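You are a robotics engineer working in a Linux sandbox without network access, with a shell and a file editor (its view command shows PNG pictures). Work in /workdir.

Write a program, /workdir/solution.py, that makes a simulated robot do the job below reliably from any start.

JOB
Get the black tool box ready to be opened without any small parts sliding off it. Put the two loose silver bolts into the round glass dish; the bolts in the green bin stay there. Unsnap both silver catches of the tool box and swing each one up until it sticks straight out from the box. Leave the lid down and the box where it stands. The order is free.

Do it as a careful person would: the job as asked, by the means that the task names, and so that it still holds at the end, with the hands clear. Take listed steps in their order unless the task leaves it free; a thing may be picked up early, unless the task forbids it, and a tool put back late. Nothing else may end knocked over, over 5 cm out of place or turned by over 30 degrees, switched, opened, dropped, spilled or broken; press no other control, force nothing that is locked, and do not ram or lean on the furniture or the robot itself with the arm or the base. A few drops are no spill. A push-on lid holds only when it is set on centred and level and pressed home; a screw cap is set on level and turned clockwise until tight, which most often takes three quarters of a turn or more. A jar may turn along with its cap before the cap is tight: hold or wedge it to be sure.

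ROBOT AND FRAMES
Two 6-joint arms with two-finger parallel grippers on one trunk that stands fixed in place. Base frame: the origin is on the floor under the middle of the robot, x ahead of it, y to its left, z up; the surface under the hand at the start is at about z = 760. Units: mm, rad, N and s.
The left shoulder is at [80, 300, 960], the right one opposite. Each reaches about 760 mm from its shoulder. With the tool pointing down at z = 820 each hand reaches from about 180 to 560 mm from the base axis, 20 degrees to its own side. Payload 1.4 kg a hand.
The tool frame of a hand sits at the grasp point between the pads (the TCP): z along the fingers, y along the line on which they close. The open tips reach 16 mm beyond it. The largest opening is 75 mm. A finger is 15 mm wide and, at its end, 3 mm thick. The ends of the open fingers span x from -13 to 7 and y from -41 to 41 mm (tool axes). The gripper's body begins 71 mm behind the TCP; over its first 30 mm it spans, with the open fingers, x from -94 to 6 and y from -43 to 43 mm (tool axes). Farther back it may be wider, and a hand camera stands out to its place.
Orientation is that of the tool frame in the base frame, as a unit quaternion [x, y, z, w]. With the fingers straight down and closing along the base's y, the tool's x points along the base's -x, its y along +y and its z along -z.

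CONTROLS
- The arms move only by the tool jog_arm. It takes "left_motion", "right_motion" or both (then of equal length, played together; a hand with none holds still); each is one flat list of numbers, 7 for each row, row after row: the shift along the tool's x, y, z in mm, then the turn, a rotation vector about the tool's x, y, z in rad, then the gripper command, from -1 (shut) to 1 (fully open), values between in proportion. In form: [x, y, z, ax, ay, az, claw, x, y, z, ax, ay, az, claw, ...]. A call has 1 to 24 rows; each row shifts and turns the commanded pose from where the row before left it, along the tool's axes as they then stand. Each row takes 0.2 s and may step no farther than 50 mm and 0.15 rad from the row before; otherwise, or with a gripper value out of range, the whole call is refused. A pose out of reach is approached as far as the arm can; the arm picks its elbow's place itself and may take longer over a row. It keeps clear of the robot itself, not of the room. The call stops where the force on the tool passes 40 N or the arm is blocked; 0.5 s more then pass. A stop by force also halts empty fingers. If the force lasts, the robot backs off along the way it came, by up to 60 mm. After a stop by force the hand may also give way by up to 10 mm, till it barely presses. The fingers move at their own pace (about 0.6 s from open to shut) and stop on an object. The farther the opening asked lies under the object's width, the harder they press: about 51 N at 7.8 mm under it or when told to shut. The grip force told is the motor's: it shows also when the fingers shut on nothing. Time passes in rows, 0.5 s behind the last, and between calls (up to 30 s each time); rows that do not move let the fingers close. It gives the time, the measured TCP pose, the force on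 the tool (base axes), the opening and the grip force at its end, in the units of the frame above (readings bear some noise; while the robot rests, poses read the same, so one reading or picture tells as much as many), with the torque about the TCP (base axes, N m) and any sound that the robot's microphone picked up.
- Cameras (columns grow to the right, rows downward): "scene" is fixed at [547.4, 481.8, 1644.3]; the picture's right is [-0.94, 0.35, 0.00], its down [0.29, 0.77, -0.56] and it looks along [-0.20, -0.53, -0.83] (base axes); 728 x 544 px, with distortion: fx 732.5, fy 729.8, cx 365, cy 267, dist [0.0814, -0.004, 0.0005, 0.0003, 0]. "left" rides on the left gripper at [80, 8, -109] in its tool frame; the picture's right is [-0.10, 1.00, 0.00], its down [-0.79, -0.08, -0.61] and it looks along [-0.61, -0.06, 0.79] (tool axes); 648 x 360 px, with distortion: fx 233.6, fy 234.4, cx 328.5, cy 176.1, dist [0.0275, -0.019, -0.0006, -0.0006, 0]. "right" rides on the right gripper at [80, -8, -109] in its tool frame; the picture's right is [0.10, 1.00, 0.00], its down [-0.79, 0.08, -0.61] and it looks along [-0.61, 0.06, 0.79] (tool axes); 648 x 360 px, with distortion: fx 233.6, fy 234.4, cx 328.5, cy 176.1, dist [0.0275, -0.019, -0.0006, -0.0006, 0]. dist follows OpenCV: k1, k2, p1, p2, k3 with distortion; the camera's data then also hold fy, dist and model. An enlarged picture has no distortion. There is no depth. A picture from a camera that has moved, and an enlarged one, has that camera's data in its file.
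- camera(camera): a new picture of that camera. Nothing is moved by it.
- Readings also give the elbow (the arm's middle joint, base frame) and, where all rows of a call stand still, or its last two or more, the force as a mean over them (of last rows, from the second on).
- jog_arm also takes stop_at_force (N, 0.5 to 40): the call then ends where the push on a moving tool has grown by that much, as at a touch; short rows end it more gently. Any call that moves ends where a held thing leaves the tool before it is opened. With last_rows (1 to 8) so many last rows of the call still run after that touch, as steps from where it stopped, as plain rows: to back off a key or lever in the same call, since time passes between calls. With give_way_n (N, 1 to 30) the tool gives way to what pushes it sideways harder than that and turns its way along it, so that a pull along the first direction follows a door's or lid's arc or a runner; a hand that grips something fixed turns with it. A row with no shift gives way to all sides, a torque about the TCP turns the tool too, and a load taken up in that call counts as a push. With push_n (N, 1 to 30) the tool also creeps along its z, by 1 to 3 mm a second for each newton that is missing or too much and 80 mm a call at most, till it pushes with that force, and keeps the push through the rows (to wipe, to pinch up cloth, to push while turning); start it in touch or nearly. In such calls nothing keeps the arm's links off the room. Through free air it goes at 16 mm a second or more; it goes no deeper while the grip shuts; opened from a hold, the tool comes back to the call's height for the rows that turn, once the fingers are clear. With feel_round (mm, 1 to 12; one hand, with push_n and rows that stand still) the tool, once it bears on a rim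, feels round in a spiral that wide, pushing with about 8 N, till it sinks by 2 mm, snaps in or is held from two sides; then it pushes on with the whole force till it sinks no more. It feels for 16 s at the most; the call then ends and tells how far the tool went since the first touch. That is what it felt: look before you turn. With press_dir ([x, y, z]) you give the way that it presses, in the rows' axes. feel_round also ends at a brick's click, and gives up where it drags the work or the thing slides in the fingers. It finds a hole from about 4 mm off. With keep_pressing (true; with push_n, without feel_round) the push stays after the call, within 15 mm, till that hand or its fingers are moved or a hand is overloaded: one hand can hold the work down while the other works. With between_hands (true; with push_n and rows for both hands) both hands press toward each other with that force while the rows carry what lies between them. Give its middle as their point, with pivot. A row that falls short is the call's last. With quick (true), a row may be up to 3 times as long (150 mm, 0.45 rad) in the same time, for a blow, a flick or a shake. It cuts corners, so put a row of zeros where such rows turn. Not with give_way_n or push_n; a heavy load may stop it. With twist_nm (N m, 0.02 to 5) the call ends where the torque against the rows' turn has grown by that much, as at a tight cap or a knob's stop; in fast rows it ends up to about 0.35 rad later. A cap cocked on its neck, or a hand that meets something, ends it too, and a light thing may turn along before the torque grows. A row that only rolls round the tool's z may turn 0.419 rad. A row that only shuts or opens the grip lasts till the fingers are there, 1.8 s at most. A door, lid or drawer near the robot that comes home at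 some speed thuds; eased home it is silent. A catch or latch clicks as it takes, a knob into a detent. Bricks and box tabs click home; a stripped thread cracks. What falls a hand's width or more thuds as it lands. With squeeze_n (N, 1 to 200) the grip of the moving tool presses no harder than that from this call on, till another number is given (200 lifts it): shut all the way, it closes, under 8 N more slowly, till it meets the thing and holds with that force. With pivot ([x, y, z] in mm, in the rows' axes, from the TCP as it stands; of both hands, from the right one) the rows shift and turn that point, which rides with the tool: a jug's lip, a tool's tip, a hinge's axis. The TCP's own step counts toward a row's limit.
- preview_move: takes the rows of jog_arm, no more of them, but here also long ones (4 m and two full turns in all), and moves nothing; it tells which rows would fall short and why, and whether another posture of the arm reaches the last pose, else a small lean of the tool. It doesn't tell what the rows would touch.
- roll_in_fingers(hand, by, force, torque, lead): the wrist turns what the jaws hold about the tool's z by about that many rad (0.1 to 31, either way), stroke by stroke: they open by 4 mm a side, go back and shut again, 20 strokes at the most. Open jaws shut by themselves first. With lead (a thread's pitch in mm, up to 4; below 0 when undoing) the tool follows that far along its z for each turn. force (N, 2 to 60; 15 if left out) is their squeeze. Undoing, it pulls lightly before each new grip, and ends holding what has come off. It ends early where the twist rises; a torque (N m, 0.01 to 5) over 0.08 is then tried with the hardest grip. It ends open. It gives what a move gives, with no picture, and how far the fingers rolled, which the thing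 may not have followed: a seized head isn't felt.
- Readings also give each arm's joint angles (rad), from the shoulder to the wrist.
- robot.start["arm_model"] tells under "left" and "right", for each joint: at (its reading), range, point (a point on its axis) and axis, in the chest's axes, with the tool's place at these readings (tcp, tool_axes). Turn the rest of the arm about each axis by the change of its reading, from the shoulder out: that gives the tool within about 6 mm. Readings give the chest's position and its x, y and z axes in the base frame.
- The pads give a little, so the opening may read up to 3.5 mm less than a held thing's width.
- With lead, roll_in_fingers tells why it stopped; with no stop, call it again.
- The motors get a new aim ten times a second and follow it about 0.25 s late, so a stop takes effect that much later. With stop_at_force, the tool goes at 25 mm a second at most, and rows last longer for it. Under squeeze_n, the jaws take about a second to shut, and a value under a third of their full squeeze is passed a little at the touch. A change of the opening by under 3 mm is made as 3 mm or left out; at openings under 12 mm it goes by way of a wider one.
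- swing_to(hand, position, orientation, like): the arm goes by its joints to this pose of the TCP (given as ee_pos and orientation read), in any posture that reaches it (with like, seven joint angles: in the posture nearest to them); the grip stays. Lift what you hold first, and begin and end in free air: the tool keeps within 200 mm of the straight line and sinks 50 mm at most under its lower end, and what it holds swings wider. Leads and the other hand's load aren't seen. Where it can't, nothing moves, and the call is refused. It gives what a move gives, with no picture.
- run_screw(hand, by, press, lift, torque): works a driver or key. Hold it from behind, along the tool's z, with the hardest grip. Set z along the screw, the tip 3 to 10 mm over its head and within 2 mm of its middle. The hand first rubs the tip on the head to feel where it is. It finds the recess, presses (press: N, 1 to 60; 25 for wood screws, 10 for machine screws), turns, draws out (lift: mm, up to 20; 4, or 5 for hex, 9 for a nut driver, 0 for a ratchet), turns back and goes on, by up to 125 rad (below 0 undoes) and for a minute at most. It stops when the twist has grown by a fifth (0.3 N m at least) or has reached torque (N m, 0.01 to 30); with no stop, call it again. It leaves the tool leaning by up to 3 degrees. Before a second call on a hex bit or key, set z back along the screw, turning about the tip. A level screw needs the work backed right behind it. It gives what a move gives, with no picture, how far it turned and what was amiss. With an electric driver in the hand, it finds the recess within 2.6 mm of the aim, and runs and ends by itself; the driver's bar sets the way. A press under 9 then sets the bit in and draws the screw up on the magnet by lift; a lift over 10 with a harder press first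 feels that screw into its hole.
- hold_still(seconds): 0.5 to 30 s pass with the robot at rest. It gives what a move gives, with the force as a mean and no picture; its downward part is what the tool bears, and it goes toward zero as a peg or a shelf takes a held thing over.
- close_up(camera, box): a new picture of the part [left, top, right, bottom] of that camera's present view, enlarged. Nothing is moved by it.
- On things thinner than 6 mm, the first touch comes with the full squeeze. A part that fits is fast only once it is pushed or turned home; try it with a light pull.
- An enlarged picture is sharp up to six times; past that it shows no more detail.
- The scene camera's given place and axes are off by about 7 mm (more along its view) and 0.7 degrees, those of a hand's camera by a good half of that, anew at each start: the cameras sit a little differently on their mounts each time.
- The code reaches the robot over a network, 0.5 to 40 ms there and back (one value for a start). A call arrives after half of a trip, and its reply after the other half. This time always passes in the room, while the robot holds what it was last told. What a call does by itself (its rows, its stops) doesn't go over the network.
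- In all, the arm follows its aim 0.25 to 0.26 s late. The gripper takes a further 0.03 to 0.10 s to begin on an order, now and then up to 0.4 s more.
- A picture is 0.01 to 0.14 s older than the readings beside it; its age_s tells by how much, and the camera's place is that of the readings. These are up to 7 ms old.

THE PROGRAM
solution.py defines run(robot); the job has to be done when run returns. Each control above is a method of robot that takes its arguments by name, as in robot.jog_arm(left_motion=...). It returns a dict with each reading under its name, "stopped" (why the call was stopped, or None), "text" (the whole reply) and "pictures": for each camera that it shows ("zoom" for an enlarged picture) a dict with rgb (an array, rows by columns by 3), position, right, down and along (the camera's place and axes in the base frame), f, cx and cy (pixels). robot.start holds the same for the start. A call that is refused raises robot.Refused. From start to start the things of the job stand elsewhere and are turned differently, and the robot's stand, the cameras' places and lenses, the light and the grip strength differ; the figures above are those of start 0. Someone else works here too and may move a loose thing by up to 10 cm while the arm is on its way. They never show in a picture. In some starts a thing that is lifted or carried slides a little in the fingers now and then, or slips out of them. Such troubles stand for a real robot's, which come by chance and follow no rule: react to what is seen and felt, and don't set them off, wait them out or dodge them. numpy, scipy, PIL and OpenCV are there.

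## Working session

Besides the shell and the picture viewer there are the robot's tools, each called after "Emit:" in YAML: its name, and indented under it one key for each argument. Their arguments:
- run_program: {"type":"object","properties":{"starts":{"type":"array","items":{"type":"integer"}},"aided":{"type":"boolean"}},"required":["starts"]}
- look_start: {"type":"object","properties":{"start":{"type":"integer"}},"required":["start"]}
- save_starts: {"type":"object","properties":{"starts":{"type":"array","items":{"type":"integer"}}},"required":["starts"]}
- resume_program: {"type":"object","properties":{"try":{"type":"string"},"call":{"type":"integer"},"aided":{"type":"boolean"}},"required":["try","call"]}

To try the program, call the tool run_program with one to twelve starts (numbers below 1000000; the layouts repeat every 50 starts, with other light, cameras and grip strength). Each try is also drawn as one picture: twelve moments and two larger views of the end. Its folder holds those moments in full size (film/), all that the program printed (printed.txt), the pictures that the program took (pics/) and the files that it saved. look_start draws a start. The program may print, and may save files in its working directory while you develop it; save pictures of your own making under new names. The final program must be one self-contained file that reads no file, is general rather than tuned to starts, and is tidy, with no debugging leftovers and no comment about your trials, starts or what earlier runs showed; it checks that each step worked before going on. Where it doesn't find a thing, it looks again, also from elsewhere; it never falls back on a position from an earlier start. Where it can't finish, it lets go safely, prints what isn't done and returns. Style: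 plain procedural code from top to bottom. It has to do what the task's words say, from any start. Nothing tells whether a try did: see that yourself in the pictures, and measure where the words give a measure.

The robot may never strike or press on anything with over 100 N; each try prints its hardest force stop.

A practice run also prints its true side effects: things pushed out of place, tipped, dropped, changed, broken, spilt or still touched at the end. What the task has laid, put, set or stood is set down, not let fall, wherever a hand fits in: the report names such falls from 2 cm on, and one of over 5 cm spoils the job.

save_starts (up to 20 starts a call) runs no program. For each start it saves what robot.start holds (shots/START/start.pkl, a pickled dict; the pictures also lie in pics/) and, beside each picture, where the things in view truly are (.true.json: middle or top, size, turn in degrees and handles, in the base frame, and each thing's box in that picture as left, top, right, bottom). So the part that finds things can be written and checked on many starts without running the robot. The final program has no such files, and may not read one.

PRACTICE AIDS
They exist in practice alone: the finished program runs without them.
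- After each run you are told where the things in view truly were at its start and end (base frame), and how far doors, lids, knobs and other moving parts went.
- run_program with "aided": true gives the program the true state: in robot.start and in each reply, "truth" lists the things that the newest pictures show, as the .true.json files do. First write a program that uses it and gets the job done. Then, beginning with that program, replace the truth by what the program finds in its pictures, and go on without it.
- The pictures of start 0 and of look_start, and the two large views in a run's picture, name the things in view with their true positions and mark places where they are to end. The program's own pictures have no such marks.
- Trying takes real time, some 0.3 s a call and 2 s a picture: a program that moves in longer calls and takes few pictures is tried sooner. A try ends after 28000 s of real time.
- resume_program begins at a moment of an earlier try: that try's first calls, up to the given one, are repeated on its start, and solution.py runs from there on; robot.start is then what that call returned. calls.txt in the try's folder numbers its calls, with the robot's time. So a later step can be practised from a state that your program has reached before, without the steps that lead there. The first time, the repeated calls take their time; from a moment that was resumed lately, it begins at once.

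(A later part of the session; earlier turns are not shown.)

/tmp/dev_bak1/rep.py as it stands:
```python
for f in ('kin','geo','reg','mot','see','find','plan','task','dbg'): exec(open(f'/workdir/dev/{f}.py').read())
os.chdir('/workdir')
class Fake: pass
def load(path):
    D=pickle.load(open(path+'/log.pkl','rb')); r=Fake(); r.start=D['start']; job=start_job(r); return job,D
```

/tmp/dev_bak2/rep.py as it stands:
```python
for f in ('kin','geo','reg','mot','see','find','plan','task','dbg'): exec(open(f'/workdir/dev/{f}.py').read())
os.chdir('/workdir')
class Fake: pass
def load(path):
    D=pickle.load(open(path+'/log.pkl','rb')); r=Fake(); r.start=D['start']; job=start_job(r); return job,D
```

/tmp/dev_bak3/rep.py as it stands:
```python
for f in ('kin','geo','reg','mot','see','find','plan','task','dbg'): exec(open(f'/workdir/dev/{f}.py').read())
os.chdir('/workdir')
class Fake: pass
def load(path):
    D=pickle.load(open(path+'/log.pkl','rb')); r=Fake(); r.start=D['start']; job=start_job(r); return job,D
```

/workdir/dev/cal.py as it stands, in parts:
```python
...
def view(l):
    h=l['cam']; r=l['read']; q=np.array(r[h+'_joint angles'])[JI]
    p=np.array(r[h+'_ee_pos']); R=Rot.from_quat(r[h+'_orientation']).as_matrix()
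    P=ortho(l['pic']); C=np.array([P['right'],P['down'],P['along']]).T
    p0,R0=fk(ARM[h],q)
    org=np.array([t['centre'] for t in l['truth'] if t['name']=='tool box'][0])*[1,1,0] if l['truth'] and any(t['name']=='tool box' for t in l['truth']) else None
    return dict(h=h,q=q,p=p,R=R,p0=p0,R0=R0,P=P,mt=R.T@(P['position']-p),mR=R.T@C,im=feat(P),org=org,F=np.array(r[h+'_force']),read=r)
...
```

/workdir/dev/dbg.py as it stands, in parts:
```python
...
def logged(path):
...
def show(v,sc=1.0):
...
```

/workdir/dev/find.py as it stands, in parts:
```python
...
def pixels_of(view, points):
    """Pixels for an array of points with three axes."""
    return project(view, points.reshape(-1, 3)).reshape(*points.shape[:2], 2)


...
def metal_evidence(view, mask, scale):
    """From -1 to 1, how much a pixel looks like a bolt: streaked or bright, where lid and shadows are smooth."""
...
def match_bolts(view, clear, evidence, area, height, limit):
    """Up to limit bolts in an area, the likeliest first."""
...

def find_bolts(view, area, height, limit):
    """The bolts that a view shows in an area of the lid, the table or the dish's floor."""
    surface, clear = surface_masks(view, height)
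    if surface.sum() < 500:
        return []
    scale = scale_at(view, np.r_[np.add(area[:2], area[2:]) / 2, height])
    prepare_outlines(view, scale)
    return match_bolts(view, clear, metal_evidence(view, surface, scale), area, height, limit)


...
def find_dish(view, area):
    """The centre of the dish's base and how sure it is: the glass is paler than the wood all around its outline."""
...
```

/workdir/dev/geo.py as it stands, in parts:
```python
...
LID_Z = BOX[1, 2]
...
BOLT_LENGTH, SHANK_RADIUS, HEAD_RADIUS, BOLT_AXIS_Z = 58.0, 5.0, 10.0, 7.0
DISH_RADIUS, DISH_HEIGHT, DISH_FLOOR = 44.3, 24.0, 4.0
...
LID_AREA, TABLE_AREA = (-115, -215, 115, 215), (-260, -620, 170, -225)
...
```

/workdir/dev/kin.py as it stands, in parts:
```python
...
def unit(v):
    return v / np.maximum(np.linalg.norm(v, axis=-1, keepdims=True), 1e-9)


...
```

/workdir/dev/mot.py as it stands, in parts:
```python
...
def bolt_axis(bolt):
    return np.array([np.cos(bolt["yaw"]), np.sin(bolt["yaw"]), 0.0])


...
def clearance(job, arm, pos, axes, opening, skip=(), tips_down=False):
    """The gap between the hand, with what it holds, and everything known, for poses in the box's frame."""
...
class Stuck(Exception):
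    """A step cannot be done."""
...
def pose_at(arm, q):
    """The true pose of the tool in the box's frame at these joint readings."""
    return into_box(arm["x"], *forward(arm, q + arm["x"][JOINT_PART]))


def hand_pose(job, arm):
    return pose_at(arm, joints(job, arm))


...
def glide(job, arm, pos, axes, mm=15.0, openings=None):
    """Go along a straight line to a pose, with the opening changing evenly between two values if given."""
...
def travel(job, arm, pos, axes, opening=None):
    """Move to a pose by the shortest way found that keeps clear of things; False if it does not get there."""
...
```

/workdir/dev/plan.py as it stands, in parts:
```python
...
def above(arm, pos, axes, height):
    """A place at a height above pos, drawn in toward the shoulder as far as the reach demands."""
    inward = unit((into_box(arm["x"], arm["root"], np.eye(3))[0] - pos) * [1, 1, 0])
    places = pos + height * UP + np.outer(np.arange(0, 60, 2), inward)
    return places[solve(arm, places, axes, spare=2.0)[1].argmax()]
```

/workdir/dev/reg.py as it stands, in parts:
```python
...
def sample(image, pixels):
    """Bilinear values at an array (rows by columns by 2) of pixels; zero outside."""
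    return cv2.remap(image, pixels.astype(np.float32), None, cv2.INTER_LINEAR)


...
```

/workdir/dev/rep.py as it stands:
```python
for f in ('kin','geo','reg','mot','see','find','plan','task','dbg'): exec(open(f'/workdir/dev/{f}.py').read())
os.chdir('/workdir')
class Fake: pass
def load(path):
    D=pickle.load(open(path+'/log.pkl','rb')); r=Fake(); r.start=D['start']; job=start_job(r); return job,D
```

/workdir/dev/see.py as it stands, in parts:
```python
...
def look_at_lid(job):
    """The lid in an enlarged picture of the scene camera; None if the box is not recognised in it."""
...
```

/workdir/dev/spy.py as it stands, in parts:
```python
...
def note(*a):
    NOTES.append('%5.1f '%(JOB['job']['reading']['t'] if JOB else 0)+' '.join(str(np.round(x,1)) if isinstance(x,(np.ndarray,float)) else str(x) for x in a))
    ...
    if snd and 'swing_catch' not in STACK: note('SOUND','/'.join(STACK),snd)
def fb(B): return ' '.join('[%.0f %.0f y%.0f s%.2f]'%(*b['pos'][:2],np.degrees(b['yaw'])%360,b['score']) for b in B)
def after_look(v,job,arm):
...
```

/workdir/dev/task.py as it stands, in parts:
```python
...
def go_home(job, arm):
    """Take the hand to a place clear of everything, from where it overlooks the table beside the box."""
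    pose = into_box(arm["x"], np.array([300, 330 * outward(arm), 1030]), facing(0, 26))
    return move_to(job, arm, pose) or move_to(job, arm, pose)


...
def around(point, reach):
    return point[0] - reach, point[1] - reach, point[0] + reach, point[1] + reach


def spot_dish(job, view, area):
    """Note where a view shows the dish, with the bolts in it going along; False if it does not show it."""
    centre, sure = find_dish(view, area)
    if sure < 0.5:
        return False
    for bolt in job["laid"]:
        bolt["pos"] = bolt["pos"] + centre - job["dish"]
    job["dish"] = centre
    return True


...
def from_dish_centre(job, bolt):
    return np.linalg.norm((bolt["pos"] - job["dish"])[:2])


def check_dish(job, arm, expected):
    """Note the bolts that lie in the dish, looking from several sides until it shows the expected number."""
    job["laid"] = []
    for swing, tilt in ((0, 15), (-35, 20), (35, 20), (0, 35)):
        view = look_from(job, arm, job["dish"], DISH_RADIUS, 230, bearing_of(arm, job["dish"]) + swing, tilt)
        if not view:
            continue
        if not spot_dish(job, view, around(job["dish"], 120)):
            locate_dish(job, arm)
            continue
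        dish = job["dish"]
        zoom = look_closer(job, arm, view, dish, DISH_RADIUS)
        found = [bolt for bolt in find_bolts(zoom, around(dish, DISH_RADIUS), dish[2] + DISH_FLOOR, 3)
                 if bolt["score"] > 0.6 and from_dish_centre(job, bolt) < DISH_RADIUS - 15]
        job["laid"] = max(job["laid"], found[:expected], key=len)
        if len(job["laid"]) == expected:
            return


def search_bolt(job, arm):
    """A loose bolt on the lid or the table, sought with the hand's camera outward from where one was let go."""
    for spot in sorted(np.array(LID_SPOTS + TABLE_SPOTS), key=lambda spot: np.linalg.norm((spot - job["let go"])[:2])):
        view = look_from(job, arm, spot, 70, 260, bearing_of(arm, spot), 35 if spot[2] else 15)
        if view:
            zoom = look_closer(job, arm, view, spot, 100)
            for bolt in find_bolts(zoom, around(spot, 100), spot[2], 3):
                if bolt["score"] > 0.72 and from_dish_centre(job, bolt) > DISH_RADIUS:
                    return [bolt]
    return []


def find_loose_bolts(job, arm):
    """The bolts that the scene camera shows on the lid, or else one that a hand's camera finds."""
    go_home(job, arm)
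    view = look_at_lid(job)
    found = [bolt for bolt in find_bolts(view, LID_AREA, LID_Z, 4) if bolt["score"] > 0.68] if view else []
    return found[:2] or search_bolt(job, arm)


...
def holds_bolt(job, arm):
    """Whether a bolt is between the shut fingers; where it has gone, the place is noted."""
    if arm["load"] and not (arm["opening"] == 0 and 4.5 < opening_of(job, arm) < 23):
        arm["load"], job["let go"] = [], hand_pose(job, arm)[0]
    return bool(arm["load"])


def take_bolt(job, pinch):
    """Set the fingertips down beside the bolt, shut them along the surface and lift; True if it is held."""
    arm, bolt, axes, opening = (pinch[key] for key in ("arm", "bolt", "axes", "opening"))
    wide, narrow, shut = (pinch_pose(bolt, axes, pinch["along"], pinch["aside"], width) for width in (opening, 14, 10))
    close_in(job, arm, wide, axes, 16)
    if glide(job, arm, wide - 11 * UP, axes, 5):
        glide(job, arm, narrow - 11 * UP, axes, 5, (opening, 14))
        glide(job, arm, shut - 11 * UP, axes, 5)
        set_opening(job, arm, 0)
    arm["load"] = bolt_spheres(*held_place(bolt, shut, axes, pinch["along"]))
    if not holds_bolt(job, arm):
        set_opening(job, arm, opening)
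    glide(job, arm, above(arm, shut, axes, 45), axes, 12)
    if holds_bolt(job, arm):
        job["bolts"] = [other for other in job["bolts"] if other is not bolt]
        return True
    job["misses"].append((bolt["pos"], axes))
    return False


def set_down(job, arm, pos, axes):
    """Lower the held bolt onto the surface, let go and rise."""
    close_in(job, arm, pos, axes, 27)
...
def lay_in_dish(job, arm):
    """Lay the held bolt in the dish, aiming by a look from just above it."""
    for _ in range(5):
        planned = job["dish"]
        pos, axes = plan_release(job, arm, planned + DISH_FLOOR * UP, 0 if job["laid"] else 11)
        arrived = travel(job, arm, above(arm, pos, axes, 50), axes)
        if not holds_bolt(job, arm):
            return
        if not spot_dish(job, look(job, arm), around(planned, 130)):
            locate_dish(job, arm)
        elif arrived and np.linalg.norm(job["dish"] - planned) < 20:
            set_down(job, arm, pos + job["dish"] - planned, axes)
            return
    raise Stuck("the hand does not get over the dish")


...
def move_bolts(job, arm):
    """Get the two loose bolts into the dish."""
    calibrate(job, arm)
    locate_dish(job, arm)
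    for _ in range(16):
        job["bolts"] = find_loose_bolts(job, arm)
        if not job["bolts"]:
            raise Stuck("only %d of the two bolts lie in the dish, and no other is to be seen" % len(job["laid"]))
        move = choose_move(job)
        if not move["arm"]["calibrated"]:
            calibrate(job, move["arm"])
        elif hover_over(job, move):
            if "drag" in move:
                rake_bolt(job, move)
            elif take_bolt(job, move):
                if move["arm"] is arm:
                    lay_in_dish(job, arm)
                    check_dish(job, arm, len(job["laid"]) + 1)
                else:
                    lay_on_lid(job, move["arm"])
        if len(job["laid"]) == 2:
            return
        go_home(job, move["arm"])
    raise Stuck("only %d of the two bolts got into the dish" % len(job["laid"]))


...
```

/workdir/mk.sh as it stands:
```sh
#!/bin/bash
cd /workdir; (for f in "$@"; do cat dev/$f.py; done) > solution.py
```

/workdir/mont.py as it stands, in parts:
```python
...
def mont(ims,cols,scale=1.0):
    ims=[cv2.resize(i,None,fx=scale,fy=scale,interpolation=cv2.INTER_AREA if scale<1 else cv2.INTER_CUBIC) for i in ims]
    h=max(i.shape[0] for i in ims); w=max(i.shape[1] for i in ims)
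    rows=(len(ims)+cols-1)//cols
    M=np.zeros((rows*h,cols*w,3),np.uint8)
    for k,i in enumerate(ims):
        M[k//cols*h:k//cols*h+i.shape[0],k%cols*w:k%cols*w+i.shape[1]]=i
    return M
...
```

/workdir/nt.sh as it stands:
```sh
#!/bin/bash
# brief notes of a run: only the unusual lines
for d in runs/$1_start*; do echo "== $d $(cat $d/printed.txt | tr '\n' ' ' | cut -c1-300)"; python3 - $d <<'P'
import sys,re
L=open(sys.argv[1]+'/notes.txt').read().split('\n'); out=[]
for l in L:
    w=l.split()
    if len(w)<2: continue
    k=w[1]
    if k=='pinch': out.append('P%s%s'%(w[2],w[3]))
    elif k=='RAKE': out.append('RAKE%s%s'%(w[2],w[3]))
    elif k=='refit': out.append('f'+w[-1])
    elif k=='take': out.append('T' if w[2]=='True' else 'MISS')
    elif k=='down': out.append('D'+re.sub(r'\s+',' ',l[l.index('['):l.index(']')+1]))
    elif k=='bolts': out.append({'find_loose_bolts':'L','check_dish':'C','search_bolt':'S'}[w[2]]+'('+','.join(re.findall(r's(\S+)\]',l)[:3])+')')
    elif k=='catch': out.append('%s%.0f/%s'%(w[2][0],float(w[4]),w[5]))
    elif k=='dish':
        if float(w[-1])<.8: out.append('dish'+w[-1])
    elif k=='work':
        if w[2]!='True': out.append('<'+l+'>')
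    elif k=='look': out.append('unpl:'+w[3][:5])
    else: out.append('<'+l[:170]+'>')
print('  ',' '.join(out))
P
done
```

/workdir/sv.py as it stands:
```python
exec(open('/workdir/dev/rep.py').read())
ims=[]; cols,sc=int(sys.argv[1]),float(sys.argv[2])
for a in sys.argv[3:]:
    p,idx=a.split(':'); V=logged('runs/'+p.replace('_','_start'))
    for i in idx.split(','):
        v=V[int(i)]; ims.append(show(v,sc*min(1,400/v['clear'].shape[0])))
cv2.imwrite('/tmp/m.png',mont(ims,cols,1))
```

```bash
cd /workdir; ./nt.sh 023 | grep -v '^== ' | cut -c1-420 | sed -n '1,3p;5,12p'; cat runs/023_start12216/notes.txt | cut -c1-200 | head -70
```

```text
   L(1.26,1.06,0.48) Prc0.6 f0.76 T D[ 0.8 -1.4 -2.3] C(1.15) L(1.26,0.47) Prc0.8 f0.83 T D[ 1.8 0.1 -2.3] C(1.15,1.01) r0/0.98 r32/0.99 r89/0.69 l0/0.98 l31/0.99 l88/0.62
   L(1.25,1.04,0.47) Prc0.4 f0.80 T D[ 4.8 -0.4 1.4] C(1.04,0.25) L(1.03,0.46) Prc0.9 f0.24 < 76.2 hover False> L(0.95,0.53,0.42) Prc2.7 f0.62 T D[ 2. -0.2 1.3] C(1.02,0.96,0.27) r0/0.98 r33/0.99 r83/0.72 r91/0.65 l0/0.98 <219.3 work False [54.0, 39.6, 53.5, 53.5]> l0/0.98 l34/0.99 l89/0.59
   L(1.18,1.15) Prc0.1 f0.91 T dish0.75 D[0.3 1.3 0.8] C(1.18,0.36,0.30) L(1.15) Prc0.1 f0.80 T D[-0.3 1. -1.5] C(1.14,1.14,0.36) r0/0.99 r30/0.99 r89/0.69 l1/0.96 l34/0.98 l90/0.60
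   L(1.13,1.11) Prc0.4 f0.10 < 29.8 hover False> L(1.17,1.12) Prc0.4 f0.77 T D[-1.5 -0.3 -1.2] C(1.05) L(1.11) Prc0.4 f0.86 T dish0.77 D[ 0.5 0.4 -0.6] C(1.09,1.06,0.32) r1/0.99 r29/0.99 r89/0.65 l0/0.99 l34/0.99 l92/0.65
   L(1.11,1.11) Prc0.1 f0.82 T dish0.70 D[ 1.4 -0.7 3.8] C(1.16) L(1.14) Prc1.0 f0.81 T dish0.77 D[-0.2 -0.2 -1.2] C(1.15,1.05) r0/0.98 r32/0.99 r91/0.66 l1/0.99 l31/0.99 l90/0.65
   L(1.12,1.08,0.46) Prc0.2 f0.01 < 29.9 hover False> L(1.19,1.07,0.46) Prc0.5 f0.78 T dish0.71 D[1.1 0.2 1.8] C(1.12,0.72,0.36) L(1.06,0.49) Prc1.5 f0.77 T dish0.53 D[-0.6 -0. -0.1] C(0.98,0.90,0.83) r0/0.98 r33/0.99 r88/0.73 l4/0.97 l34/0.98 l88/0.59
   L(1.19,1.17) Prc0.6 f0.06 < 30.2 hover False> L(1.19,1.17) Prc0.5 f0.84 T D[ 0.7 -0.5 -0.4] C(1.13,0.35,0.24) L(1.19) Prc0.5 f0.58 T D[ 1.5 -0.4 -0.9] C(1.09,1.08,0.35) r0/0.98 r32/0.99 r88/0.71 l0/0.99 l33/0.99 l88/0.65
   L(1.23,1.13,0.26) Prc0.3 f0.86 T dish0.62 D[1.4 0.1 1.8] C(1.06,0.67,0.39) L(1.23) Prc0.5 f0.80 T dish0.57 D[ 1. -1. 1.7] C(1.00,0.96,0.64) r4/0.98 r34/0.98 r86/0.68 l1/0.98 l33/0.99 l91/0.63
   L(1.22,1.18,0.39) Prc0.8 f0.75 T dish0.70 D[ 0.7 -1.8 1.1] C(1.19,0.39,0.38) L(1.18) RAKErc5.4 f0.75 L(1.16,0.36) Prc2.3 f0.88 T D[2.1 0.2 5.1] C(1.14,1.09,0.40) r0/0.99 r32/0.99 r87/0.70 l4/0.95 l32/0.97 l90/0.51 l88/0.64
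   L(1.20,1.14) Prc0.5 f0.85 T D[ 0.8 -0.4 2.1] C(1.14,0.37) L(1.13) Prc1.7 f0.69 T D[2.7 0.5 4.5] C(1.13,1.07,0.37) r0/0.99 r32/0.99 r88/0.71 l0/0.98 l32/0.99 l90/0.66
   L(1.14,1.10,0.52) Prc0.5 f0.20 < 31.5 hover False> L(1.12,1.10,0.44) Prc0.3 f0.87 T D[ 1.9 1.6 -0.1] C(1.13,0.33) L(1.12,0.49,0.42) Prc1.2 f0.84 T D[3.9 0.1 1.3] C(1.12,1.07,0.37) r0/0.99 r32/0.99 r87/0.68 l1/0.97 l34/0.99 l89/0.58
 16.2 dish locate_dish #3 [ -83.8 -432.9   -0.5] 1.00
 18.0 bolts find_loose_bolts #4 [22 -105 y62 s1.11] [-82 -179 y271 s0.74]
 18.0 pinch r c0.5 t18 sl16 sk3 s-0 a-0 op34 J5 -4 J6 106 gap57/10
 29.6 refit #5 [-1.6  1.9 -1. ] 0.79
 39.0 STOP take_bolt stopped in row 5 (right hand): the held thing left the tool; the commanded pose is now the measured one [] [ -98.3 -180.   245.1]
 39.0 SOUND take_bolt {'heard': 'thud, thud'}
 39.0 take False 0.0
 42.2 SOUND go_home/travel {'heard': 'thud'}
 43.0 bolts find_loose_bolts #6 [22 -104 y62 s1.13]
 43.0 pinch r c1.9 t56 sl25 sk7 s4 a-1 op34 J5 -15 J6 -39 gap11/9
 51.5 refit #7 [-0.5  0.1 -0.5] 0.70
 61.8 STOP take_bolt stopped in row 5 (right hand): the held thing left the tool; the commanded pose is now the measured one [] [   9.2 -107.3  244.2]
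 61.8 take False 0.0
 66.0 bolts find_loose_bolts #8 [71 -95 y104 s1.10]
 66.0 RAKE r c5.0 t61 op0 gap17 to [ -50. -145.]
 77.7 refit #9 [-0.4 -0.6 -0.1] 0.70
 92.3 bolts find_loose_bolts #10 [-45 -140 y104 s1.15]
 92.3 pinch r c1.5 t38 sl28 sk5 s-1 a0 op34 J5 -25 J6 -81 gap40/8
100.7 refit #11 [-0.1  0.1  0.1] 0.83
110.2 take True 8.2
117.6 dish lay_in_dish #12 [ -87.4 -434.6    1.6] 0.90
127.7 down [ 2.1 -0.2  0.9] tilt 27 op 8.2
130.1 dish check_dish #13 [ -86.  -432.8    0.3] 1.00
130.1 bolts check_dish #14 [-82 -439 y357 s1.05]
135.1 bolts find_loose_bolts #15 
139.9 bolts search_bolt #17 [-79 -439 y358 s0.91]
143.8 bolts search_bolt #19 [96 -340 y91 s0.81] [-80 -439 y357 s0.65]
143.8 pinch r c5.3 t59 sl34 sk32 s-2 a-1 op37 J5 -35 J6 -63 gap17/7
156.6 refit #20 [ 1.6 -2.3 -2.1] 0.48
166.8 take False 37.1
171.3 bolts find_loose_bolts #21 
176.6 bolts search_bolt #23 [106 -292 y45 s0.79] [104 -330 y307 s0.75]
176.6 pinch r c2.6 t58 sl32 sk6 s3 a-1 op35 J5 -12 J6 -44 gap11/9
184.7 look unplaced hover_over (np.int64(21), np.int64(21), np.float64(0.33908815416270377))
184.7 refit #24 [ 2.2 -3.6 -1.1] 0.44
198.3 take False 35.0
202.9 bolts find_loose_bolts #25 
208.0 bolts search_bolt #27 [103 -304 y54 s0.79] [115 -354 y288 s0.74]
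208.0 pinch r c5.8 t60 sl35 sk3 s5 a-2 op40 J5 -30 J6 -59 gap18/11
220.2 refit #28 [ 4.9 -4.4 -1. ] 0.42
231.4 take False 40.1
236.2 bolts find_loose_bolts #29 
241.2 bolts search_bolt #31 [105 -311 y69 s0.80]
241.2 pinch r c5.1 t57 sl29 sk30 s-1 a-1 op35 J5 -14 J6 -44 gap17/7
252.9 look unplaced hover_over (np.int64(22), np.int64(22), np.float64(0.3441838794710079))
252.9 refit #32 [ 0.  -2.2 -2.4] 0.39
252.9 hover False
257.8 bolts find_loose_bolts #33 
263.0 bolts search_bolt #35 [101 -313 y60 s0.85] [104 -333 y303 s0.77] [113 -385 y239 s0.30]
263.0 pinch r c3.8 t56 sl28 sk21 s1 a-0 op35 J5 -16 J6 -43 gap16/8
271.6 look unplaced hover_over (np.int64(23), np.int64(23), np.float64(0.6927126085259566))
271.6 refit #36 [ 0.5 -1.3 -0.7] 0.47
282.8 take False 35.0
287.4 bolts find_loose_bolts #37 
292.5 bolts search_bolt #39 [113 -298 y233 s0.72] [109 -355 y301 s0.56]
297.8 bolts search_bolt #41 [118 -367 y287 s0.75] [-82 -439 y357 s0.68]
297.8 pinch r c9.4 t57 sl36 sk26 s-4 a-3 op36 J5 13 J6 55 gap16/9
309.7 look unplaced hover_over (0, 0, 0)
309.7 refit #42 [ 1.5  3.3 -1.3] 0.49
314.3 take False 36.0
319.1 bolts find_loose_bolts #43 
324.1 bolts search_bolt #45 [119 -364 y286 s0.77] [-81 -439 y357 s0.59]
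324.1 pinch r c15.6 t57 sl36 sk28 s-5 a-4 op32 J5 13 J6 55 gap15/7
342.6 look unplaced hover_over (0, 0, 0)
342.6 refit #46 [ 0.3 -0.2  0.7] 0.56
350.9 STOP take_bolt stopped in row 4 (right hand): the force on the tool passed its limit at 40 N (the readings are from after the stop); the commanded pose is now the measured one [] [ 110.6 -362.1 
354.5 STOP take_bolt None ['right hand out of reach, approached as far as the arm can'] [ 114.8 -362.5   24.6]
355.9 take False 32.0
360.5 bolts find_loose_bolts #47 
365.4 bolts search_bolt #49 [132 -362 y297 s0.81] [-80 -439 y357 s0.81]
```

View /workdir/runs/023_start12216/film.png

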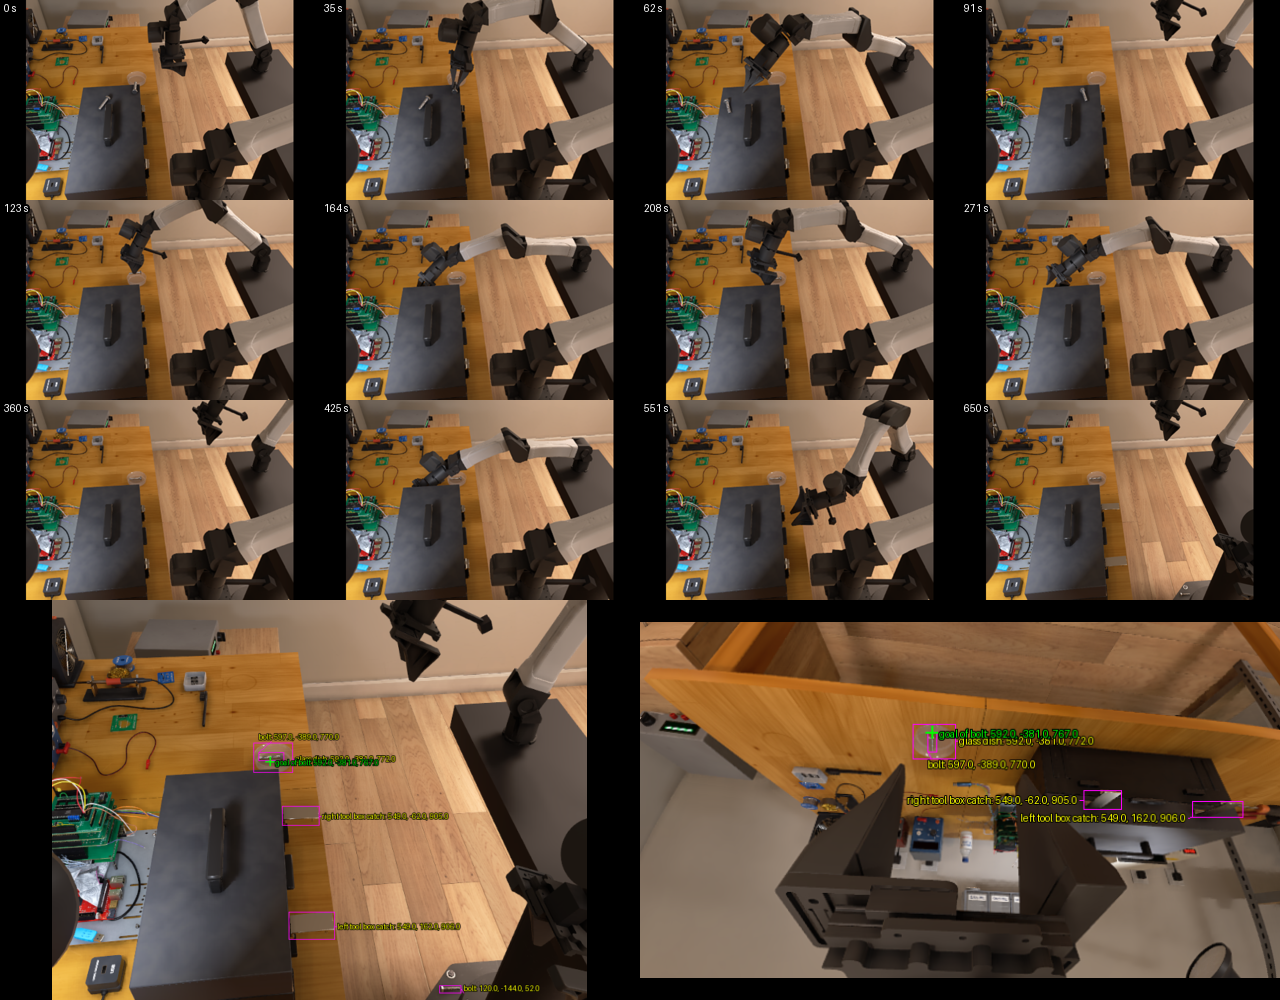

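```bash
cd /workdir; grep -n "bolts check_dish\|dish lay" runs/023_start7761/notes.txt runs/023_start9963/notes.txt | cut -c1-170; python3 sv.py 3 1.0 023_12216:17,19,23 023_7761:9,10,15
```

```text
runs/023_start7761/notes.txt:6: 47.5 dish lay_in_dish #6 [  23.3 -299.    -0.7] 0.70
runs/023_start7761/notes.txt:9: 57.2 bolts check_dish #8 [13 -297 y232 s1.19] [7 -265 y28 s0.39] [-0 -336 y340 s0.38]
runs/023_start7761/notes.txt:17:121.5 dish lay_in_dish #13 [  23.7 -298.8   -1.2] 0.87
runs/023_start7761/notes.txt:20:132.4 bolts check_dish #15 [15 -297 y231 s1.14] [35 -314 y230 s1.09] [5 -267 y29 s0.40]
runs/023_start9963/notes.txt:10: 66.7 dish lay_in_dish #8 [ -25.2 -346.4    0.1] 0.90
runs/023_start9963/notes.txt:13: 79.7 bolts check_dish #10 [-16 -353 y15 s1.13] [-46 -313 y33 s0.33]
runs/023_start9963/notes.txt:18:112.8 dish lay_in_dish #13 [ -23.9 -347.6    0.7] 0.90
runs/023_start9963/notes.txt:21:123.3 bolts check_dish #15 [-27 -332 y193 s1.12] [-16 -354 y15 s1.07] [-47 -313 y34 s0.37]
```

View /tmp/m.png

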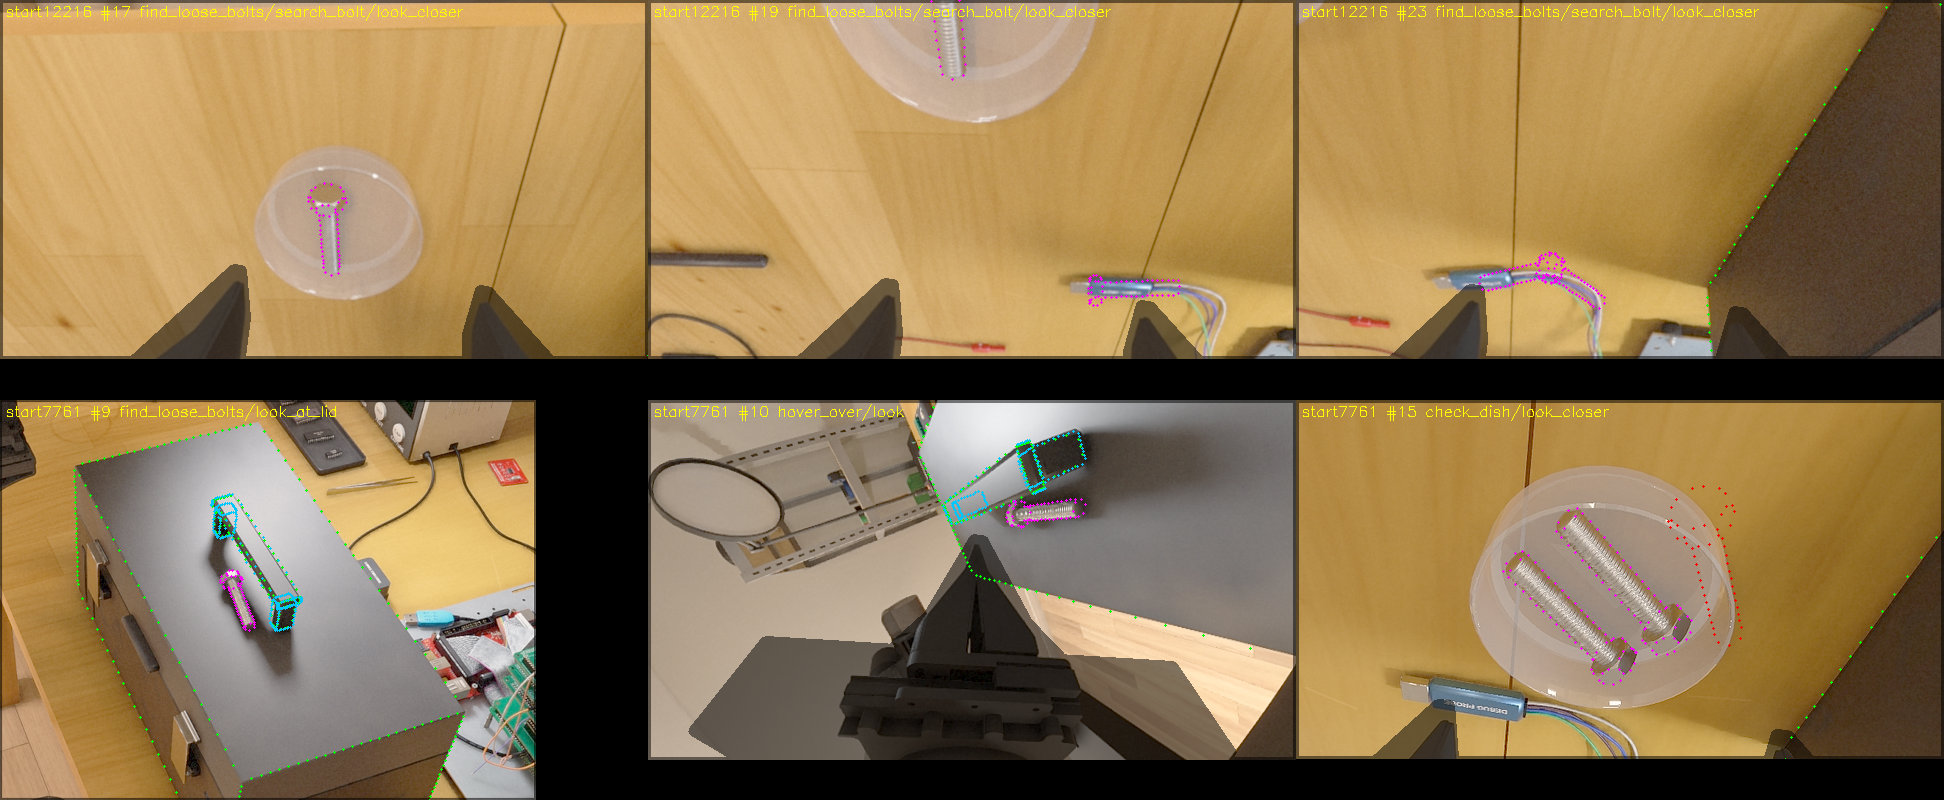

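```bash
cd /workdir; cat > /tmp/t41.py <<'E'
exec(open('/workdir/dev/rep.py').read())
def tint(view,b):
    side=unit(np.cross(bolt_axis(b),view['pose'][0]-b['pos']))
    P=b['pos']+np.linspace(-20,27,12)[:,None,None]*bolt_axis(b)+np.array([-3,-1.5,0,1.5,3])[None,:,None]*side
    c=sample(cv2.GaussianBlur(view['image'],(0,0),1.0),pixels_of(view,P)); l=np.log(c+1)
    br=(l[...,2]-l[...,0]); gm=l[...,1]-(l[...,0]+l[...,2])/2
    return np.percentile(br,[10,50,90]),np.percentile(gm,[10,90])
rows=[]
for p in sorted(glob.glob('runs/02[23]_start*')):
    V=logged(p)
    for v in V:
        if v['zoom'] and v['cam']!='scene':
            for b in v.get('found',[]):
                if b['score']>.6:
                    t=min(np.linalg.norm((t['pos']-b['pos'])[:2]) for t in v['TB']) if v.get('TB') else 99
                    br,gm=tint(v,b); rows.append((t<12,b['score'],*br,*gm))
    job,D=load(p); o=''
    arm=job['right']; arm['x']=[l for l in D['log'] if l['cam']=='right' and 'x' in l][5]['x']
    for m in D['mov']:
        if m['tag'].endswith('lay_in_dish/travel'):
            P=pose_at(arm,m['path'])[0]; o+=' | n%d x0 %.0f min %.0f end %.0f zmax %.0f'%(len(P),P[0,0],P[:,0].min(),P[-1,0],P[:,2].max())
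    print(p[14:],o)
R=np.array(rows)
for k in (1,0):
    r=R[R[:,0]==k]; print(k,len(r),'min',r.min(0)[1:],'max',r.max(0)[1:])
print(R[R[:,0]==0][:,1:])
E
python3 /tmp/t41.py
```

```text
172  | n14 x0 -2 min -94 end -94 zmax 300 | n11 x0 -55 min -78 end -78 zmax 233
226  | n10 x0 -78 min -117 end -117 zmax 238 | n10 x0 -56 min -134 end -134 zmax 234
284  | n16 x0 -42 min -110 end -110 zmax 234 | n9 x0 -18 min -90 end -90 zmax 234
324  | n13 x0 -60 min -78 end -78 zmax 237 | n17 x0 14 min -108 end -108 zmax 231
369  | n18 x0 -65 min -73 end -8 zmax 237 | n16 x0 -23 min -47 end 11 zmax 230
400  | n14 x0 -39 min -95 end -95 zmax 239 | n9 x0 9 min -99 end -99 zmax 237
10014  | n9 x0 5 min -126 end -126 zmax 232 | n10 x0 -50 min -127 end -127 zmax 239
1101  | n14 x0 -52 min -94 end -94 zmax 307 | n13 x0 10 min -105 end -105 zmax 234
11165  | n11 x0 -64 min -64 end 4 zmax 239 | n8 x0 -5 min -5 end 2 zmax 234
12216  | n15 x0 -54 min -84 end -84 zmax 231
2206  | n14 x0 39 min -28 end -28 zmax 234 | n14 x0 -73 min -73 end -48 zmax 237
3357  | n8 x0 -76 min -76 end -26 zmax 226 | n10 x0 39 min -26 end -26 zmax 238
4408  | n7 x0 33 min 33 end 41 zmax 224 | n10 x0 45 min 25 end 25 zmax 236
5559  | n10 x0 -14 min -45 end -45 zmax 235 | n12 x0 40 min -47 end -47 zmax 241
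6610  | n16 x0 -43 min -43 end 27 zmax 235 | n13 x0 -59 min -59 end 41 zmax 270
7761  | n15 x0 -30 min -30 end 13 zmax 246 | n14 x0 -39 min -43 end 25 zmax 262
8812  | n24 x0 -99 min -99 end -62 zmax 238 | n10 x0 17 min -45 end -45 zmax 234
9963  | n10 x0 -55 min -55 end -24 zmax 237 | n13 x0 -18 min -33 end -33 zmax 234
1 56 min [ 0.65 -0.42 -0.19 -0.11 -0.02 -0.  ] max [ 1.19 -0.13 -0.03  0.    0.01  0.04]
0 24 min [ 0.64 -0.78 -0.23  0.05 -0.16  0.02] max [ 0.85 -0.03  0.24  0.4  -0.01  0.19]
[[ 0.81 -0.17  0.22  0.38 -0.03  0.09]
 [ 0.79 -0.61 -0.19  0.09 -0.15  0.13]
 [ 0.75 -0.78  0.09  0.35 -0.04  0.19]
 [ 0.79 -0.71 -0.2   0.11 -0.16  0.16]
 [ 0.74 -0.03  0.23  0.36 -0.03  0.02]
 [ 0.8  -0.41 -0.14  0.17 -0.15  0.12]
 [ 0.85 -0.76 -0.21  0.13 -0.15  0.19]
 [ 0.77 -0.76  0.06  0.35 -0.05  0.18]
 [ 0.72 -0.6  -0.19  0.12 -0.16  0.16]
 [ 0.75 -0.23  0.23  0.35 -0.02  0.03]
 [ 0.77 -0.19  0.24  0.36 -0.02  0.03]
 [ 0.81 -0.2   0.22  0.33 -0.03  0.02]
 [ 0.79 -0.78 -0.19  0.15 -0.15  0.19]
 [ 0.69 -0.32  0.17  0.34 -0.07  0.07]
 [ 0.81 -0.75 -0.15  0.17 -0.15  0.18]
 [ 0.69 -0.23  0.19  0.34 -0.06  0.06]
 [ 0.81 -0.72 -0.19  0.14 -0.15  0.16]
 [ 0.79 -0.31  0.15  0.36 -0.02  0.04]
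 [ 0.77 -0.61 -0.23  0.05 -0.15  0.12]
 [ 0.72 -0.19  0.17  0.36 -0.07  0.07]
 [ 0.72 -0.28  0.03  0.3  -0.02  0.05]
 [ 0.83 -0.13  0.14  0.34 -0.01  0.03]
 [ 0.67 -0.39 -0.04  0.4  -0.1   0.18]
 [ 0.64 -0.34 -0.05  0.39 -0.11  0.18]]
```

```bash
cd /workdir; cat > /tmp/t42.py <<'E'
exec(open('/workdir/dev/rep.py').read())
ims=[];F=[];T=[]
for p in sorted(glob.glob('runs/02[23]_start*')):
    V=logged(p)
    for v in V:
        if 'dish' in v and v.get('truth'):
            d=[(np.array(t['centre'])-v['org'])*[1,1,0] for t in v['truth'] if t['name']=='glass dish']
            c=v['dish'][0]; T.append(v['dish'][1])
            if v['dish'][1]<.72: ims.append(show(v,1)); print(p,v['i'],v['dish'],c-d[0])
            for off in ([0,-130,0],[130,0,0],[-130,0,0],[0,130,0],[60,-110,0]):
                f=find_dish(v,around(c+off,50)); F.append((f[1],*f[0][:2],np.linalg.norm(f[0]-c)))
F=np.array(F); print(F[np.argsort(-F[:,0])[:10]]); print(np.sort(T)[:20])
cv2.imwrite('/tmp/m.png',mont(ims[:6],3,1))
E
python3 /tmp/t42.py
```

```text
runs/022_start172 15 (array([ -91.79, -349.05,    1.55]), np.float32(0.65)) [-4.29  0.95  1.55]
runs/022_start284 13 (array([-101.67, -326.67,   -0.33]), np.float32(0.7)) [ 1.83  2.33 -0.33]
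runs/023_start3357 6 (array([ -27.18, -345.28,   -0.43]), np.float32(0.7)) [ 3.32 -0.28 -0.43]
runs/023_start4408 8 (array([  39.36, -308.51,    1.25]), np.float32(0.7136736)) [1.86 1.49 1.25]
runs/023_start4408 13 (array([  39.71, -307.65,    1.09]), np.float32(0.5268494)) [2.21 2.35 1.09]
runs/023_start6610 6 (array([  33.64, -375.58,   -5.54]), np.float32(0.61578643)) [ -2.86 -10.58  -5.54]
runs/023_start6610 11 (array([  34.11, -371.95,   -2.6 ]), np.float32(0.5746961)) [-2.39 -6.95 -2.6 ]
runs/023_start7761 6 (array([  23.28, -298.98,   -0.7 ]), np.float32(0.70304996)) [ 1.78  4.02 -0.7 ]
[[   0.4   140.15 -307.58  140.62]
 [   0.4   121.51 -317.38  129.58]
 [   0.4   114.68 -320.19  142.03]
 [   0.39  131.09 -333.06  133.66]
 [   0.39  138.42 -307.73  139.59]
 [   0.39  147.27 -306.56  183.56]
 [   0.38  147.14 -306.81  122.29]
 [   0.37  148.59 -305.01  124.83]
 [   0.36  125.65 -310.75  155.23]
 [   0.36  147.54 -315.91  186.46]]
[0.53 0.57 0.62 0.65 0.7  0.7  0.7  0.71 0.75 0.77 0.77 0.77 0.8  0.82 0.82 0.82 0.85 0.85 0.85 0.87]
```

View /tmp/m.png

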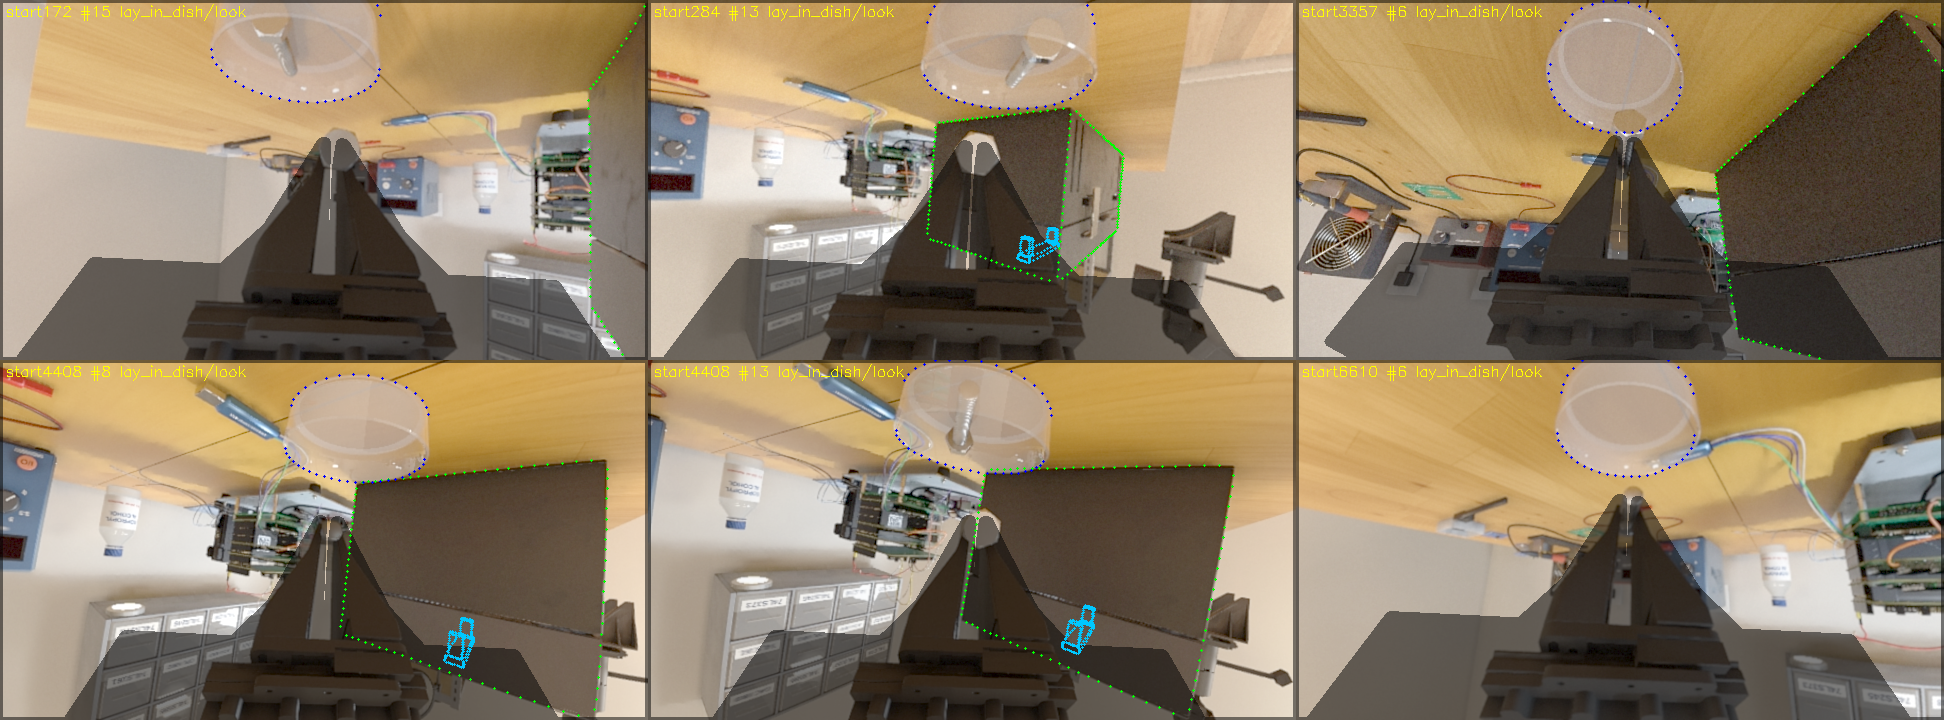

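```bash
cd /workdir; cat > /tmp/sub.py <<'E'
def sub(f,a,b):
    p='/workdir/dev/'+f; s=open(p).read(); assert s.count(a)==1,(f,a,s.count(a)); open(p,'w').write(s.replace(a,b))
E
python3 - <<'E'
exec(open('/tmp/sub.py').read())
sub('find.py','''def find_bolts(view, area, height, limit):''','''def colourfulness(view, bolt):
    """How much the colour varies over a bolt's shank, or leans to blue; bare metal is an even grey."""
    side = unit(np.cross(bolt_axis(bolt), view["pose"][0] - bolt["pos"]))
    shank = np.linspace(-20, 27, 12)[:, None, None] * bolt_axis(bolt) + np.linspace(-2.5, 2.5, 5)[:, None] * side
    tones = np.log(sample(cv2.GaussianBlur(view["image"], (0, 0), 1), pixels_of(view, bolt["pos"] + shank)) + 1)
    blue, green = (np.percentile(tones @ mix, (10, 90)) for mix in ([-1, 0, 1], [-0.5, 1, -0.5]))
    return np.ptp(blue) + np.ptp(green) + max(blue[1], 0)


def find_bolts(view, area, height, limit):''')
sub('find.py','''    return match_bolts(view, clear, metal_evidence(view, surface, scale), area, height, limit)
''','''    found = match_bolts(view, clear, metal_evidence(view, surface, scale), area, height, limit)
    return [dict(bolt, colour=colourfulness(view, bolt)) for bolt in found]
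''')
sub('task.py','if sure < 0.5:','if sure < 0.45:')
sub('task.py','''if bolt["score"] > 0.6 and from_dish_centre(job, bolt) < DISH_RADIUS - 15]
        job["laid"] = max(job["laid"], found[:expected], key=len)
        if len(job["laid"]) == expected:''','''if bolt["score"] > 0.62 and bolt["colour"] < 0.6 and from_dish_centre(job, bolt) < DISH_RADIUS - 15]
        job["laid"] = max(job["laid"], found[:2], key=len)
        if len(job["laid"]) >= expected:''')
sub('task.py','if bolt["score"] > 0.72 and from','if bolt["score"] > 0.72 and bolt["colour"] < 0.6 and from')
sub('task.py','''    """The bolts that the scene camera shows on the lid, or else one that a hand's camera finds."""
    go_home(job, arm)
    view = look_at_lid(job)
    found = [bolt for bolt in find_bolts(view, LID_AREA, LID_Z, 4) if bolt["score"] > 0.68] if view else []
    return found[:2] or search_bolt(job, arm)
''','''    """The bolts that the scene camera shows on the lid, or else one that is missing from the dish."""
    go_home(job, arm)
    view = look_at_lid(job)
    found = [bolt for bolt in find_bolts(view, LID_AREA, LID_Z, 4) if bolt["score"] > 0.68] if view else []
    if found:
        return found[:2]
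    check_dish(job, arm, 2)
    return search_bolt(job, arm) if len(job["laid"]) < 2 else []
''')
sub('task.py','''        job["bolts"] = find_loose_bolts(job, arm)
        if not job["bolts"]:
            raise Stuck("only %d of the two bolts lie in the dish, and no other is to be seen" % len(job["laid"]))
''','''        job["bolts"] = find_loose_bolts(job, arm) if len(job["laid"]) < 2 else []
        if not job["bolts"]:
            break
''')
sub('task.py','''        if len(job["laid"]) == 2:
            return
        go_home(job, move["arm"])
    raise Stuck("only %d of the two bolts got into the dish" % len(job["laid"]))''','''        go_home(job, move["arm"])
    if len(job["laid"]) < 2:
        raise Stuck("the dish holds %d of the two bolts" % len(job["laid"]))''')
sub('task.py','''    glide(job, arm, above(arm, shut, axes, 45), axes, 12)
    if holds_bolt(job, arm):
        job["bolts"] = [other for other in job["bolts"] if other is not bolt]
        return True
    job["misses"].append((bolt["pos"], axes))
    return False
''','''    job["bolts"] = [other for other in job["bolts"] if other is not bolt]
    glide(job, arm, plan_lift(job, arm, shut, axes), axes, 12)
    if holds_bolt(job, arm):
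        return True
    job["bolts"].append(bolt)
    job["misses"].append((bolt["pos"], axes))
    return False
''')
sub('task.py','''        arrived = travel(job, arm, above(arm, pos, axes, 50), axes)
''','''        # A tilted hand stays a little short of the dish, so that its camera shows all of it.
        short = 100 * max(0, -axes[2, 0] - 0.3) * axes[:, 0] * [1, 1, 0]
        arrived = travel(job, arm, above(arm, pos + short, axes, 50), axes)
''')
s=open('/workdir/dev/plan.py').read()+'''

def plan_lift(job, arm, pos, axes):
    """Where to lift a bolt to: up and, if there is room, away from the front edge, over which it could be lost."""
    inward = above(arm, pos + [max(0, -45 - pos[0]), 0, 0], axes, 45)
    way = np.linspace(pos, inward, 7)
    gaps = clearance(job, arm, way, axes, 2 * SHANK_RADIUS, tips_down=True)
    return inward if arm["load"] and gaps[1:].min() > min(gaps[0], 12) else above(arm, pos, axes, 45)
'''
open('/workdir/dev/plan.py','w').write(s)
sub('spy.py',"'[%.0f %.0f y%.0f s%.2f]'%(*b['pos'][:2],np.degrees(b['yaw'])%360,b['score'])","'[%.0f %.0f y%.0f c%.2f s%.2f]'%(*b['pos'][:2],np.degrees(b['yaw'])%360,b['colour'],b['score'])")
E
cat > dev/drop.py <<'E'
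# practice only: let each bolt go once somewhere on the way to the dish
_play=play; DROPS={'left':2}; _rng=np.random.default_rng(int(time.time()*1000)%100000)
def play(job,arm,path,*a):
    if STACK[-2:]==['lay_in_dish','travel'] and DROPS['left'] and len(path)>5 and pose_at(arm,path[0])[0][2]>150:
        DROPS['left']-=1; P=pose_at(arm,path)[0]; ks=[k for k in range(len(path)) if P[k,1]<-195]
        k=ks[_rng.integers(max(1,len(ks)-1))]
        _play(job,arm,path[:k+1]); note('DROP',hand_pose(job,arm)[0]); _play(job,arm,arm['aim'][None],22); _play(job,arm,arm['aim'][None],0); return False
    return _play(job,arm,path,*a)
def open_catch(job,arm): pass
E
./mk.sh kin geo reg mot see find plan task dbg spy drop
cat > /tmp/t41.py <<'E'
exec(open('/workdir/dev/rep.py').read())
rows=[]
for p in sorted(glob.glob(sys.argv[1])):
    for v in logged(p):
        if v['zoom']:
            for b in v.get('found',[]):
                if b['score']>.5:
                    t=min(np.linalg.norm((t['pos']-b['pos'])[:2]) for t in v['TB']) if v.get('TB') else 99
                    rows.append((t<14,0 if v['cam']=='scene' else 1 if 'check_dish' in v['tag'] else 2,b['score'],colourfulness(v,b)))
R=np.array(rows)
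for c in range(3):
  for k in (1,0):
    r=R[(R[:,0]==k)&(R[:,1]==c)]
    if len(r): print(['scene','dish','search'][c],k,len(r),'score',np.percentile(r[:,2],[0,10,50,90,100]),'colour',np.percentile(r[:,3],[0,10,50,90,100]))
E
python3 /tmp/t41.py 'runs/02[23]_start*'
```

```text
scene 1 75 score [0.74 1.03 1.13 1.21 1.26] colour [0.03 0.07 0.12 0.16 0.24]
scene 0 3 score [0.5  0.51 0.52 0.53 0.53] colour [0.15 0.15 0.15 0.31 0.35]
dish 1 52 score [0.9  1.   1.07 1.15 1.19] colour [0.08 0.1  0.14 0.19 0.25]
dish 0 4 score [0.64 0.65 0.69 0.8  0.83] colour [0.89 0.89 1.08 1.29 1.31]
search 1 5 score [0.59 0.61 0.68 0.87 0.91] colour [0.13 0.13 0.14 0.17 0.17]
search 0 21 score [0.56 0.69 0.77 0.81 0.85] colour [0.75 0.9  1.02 1.45 1.68]
```

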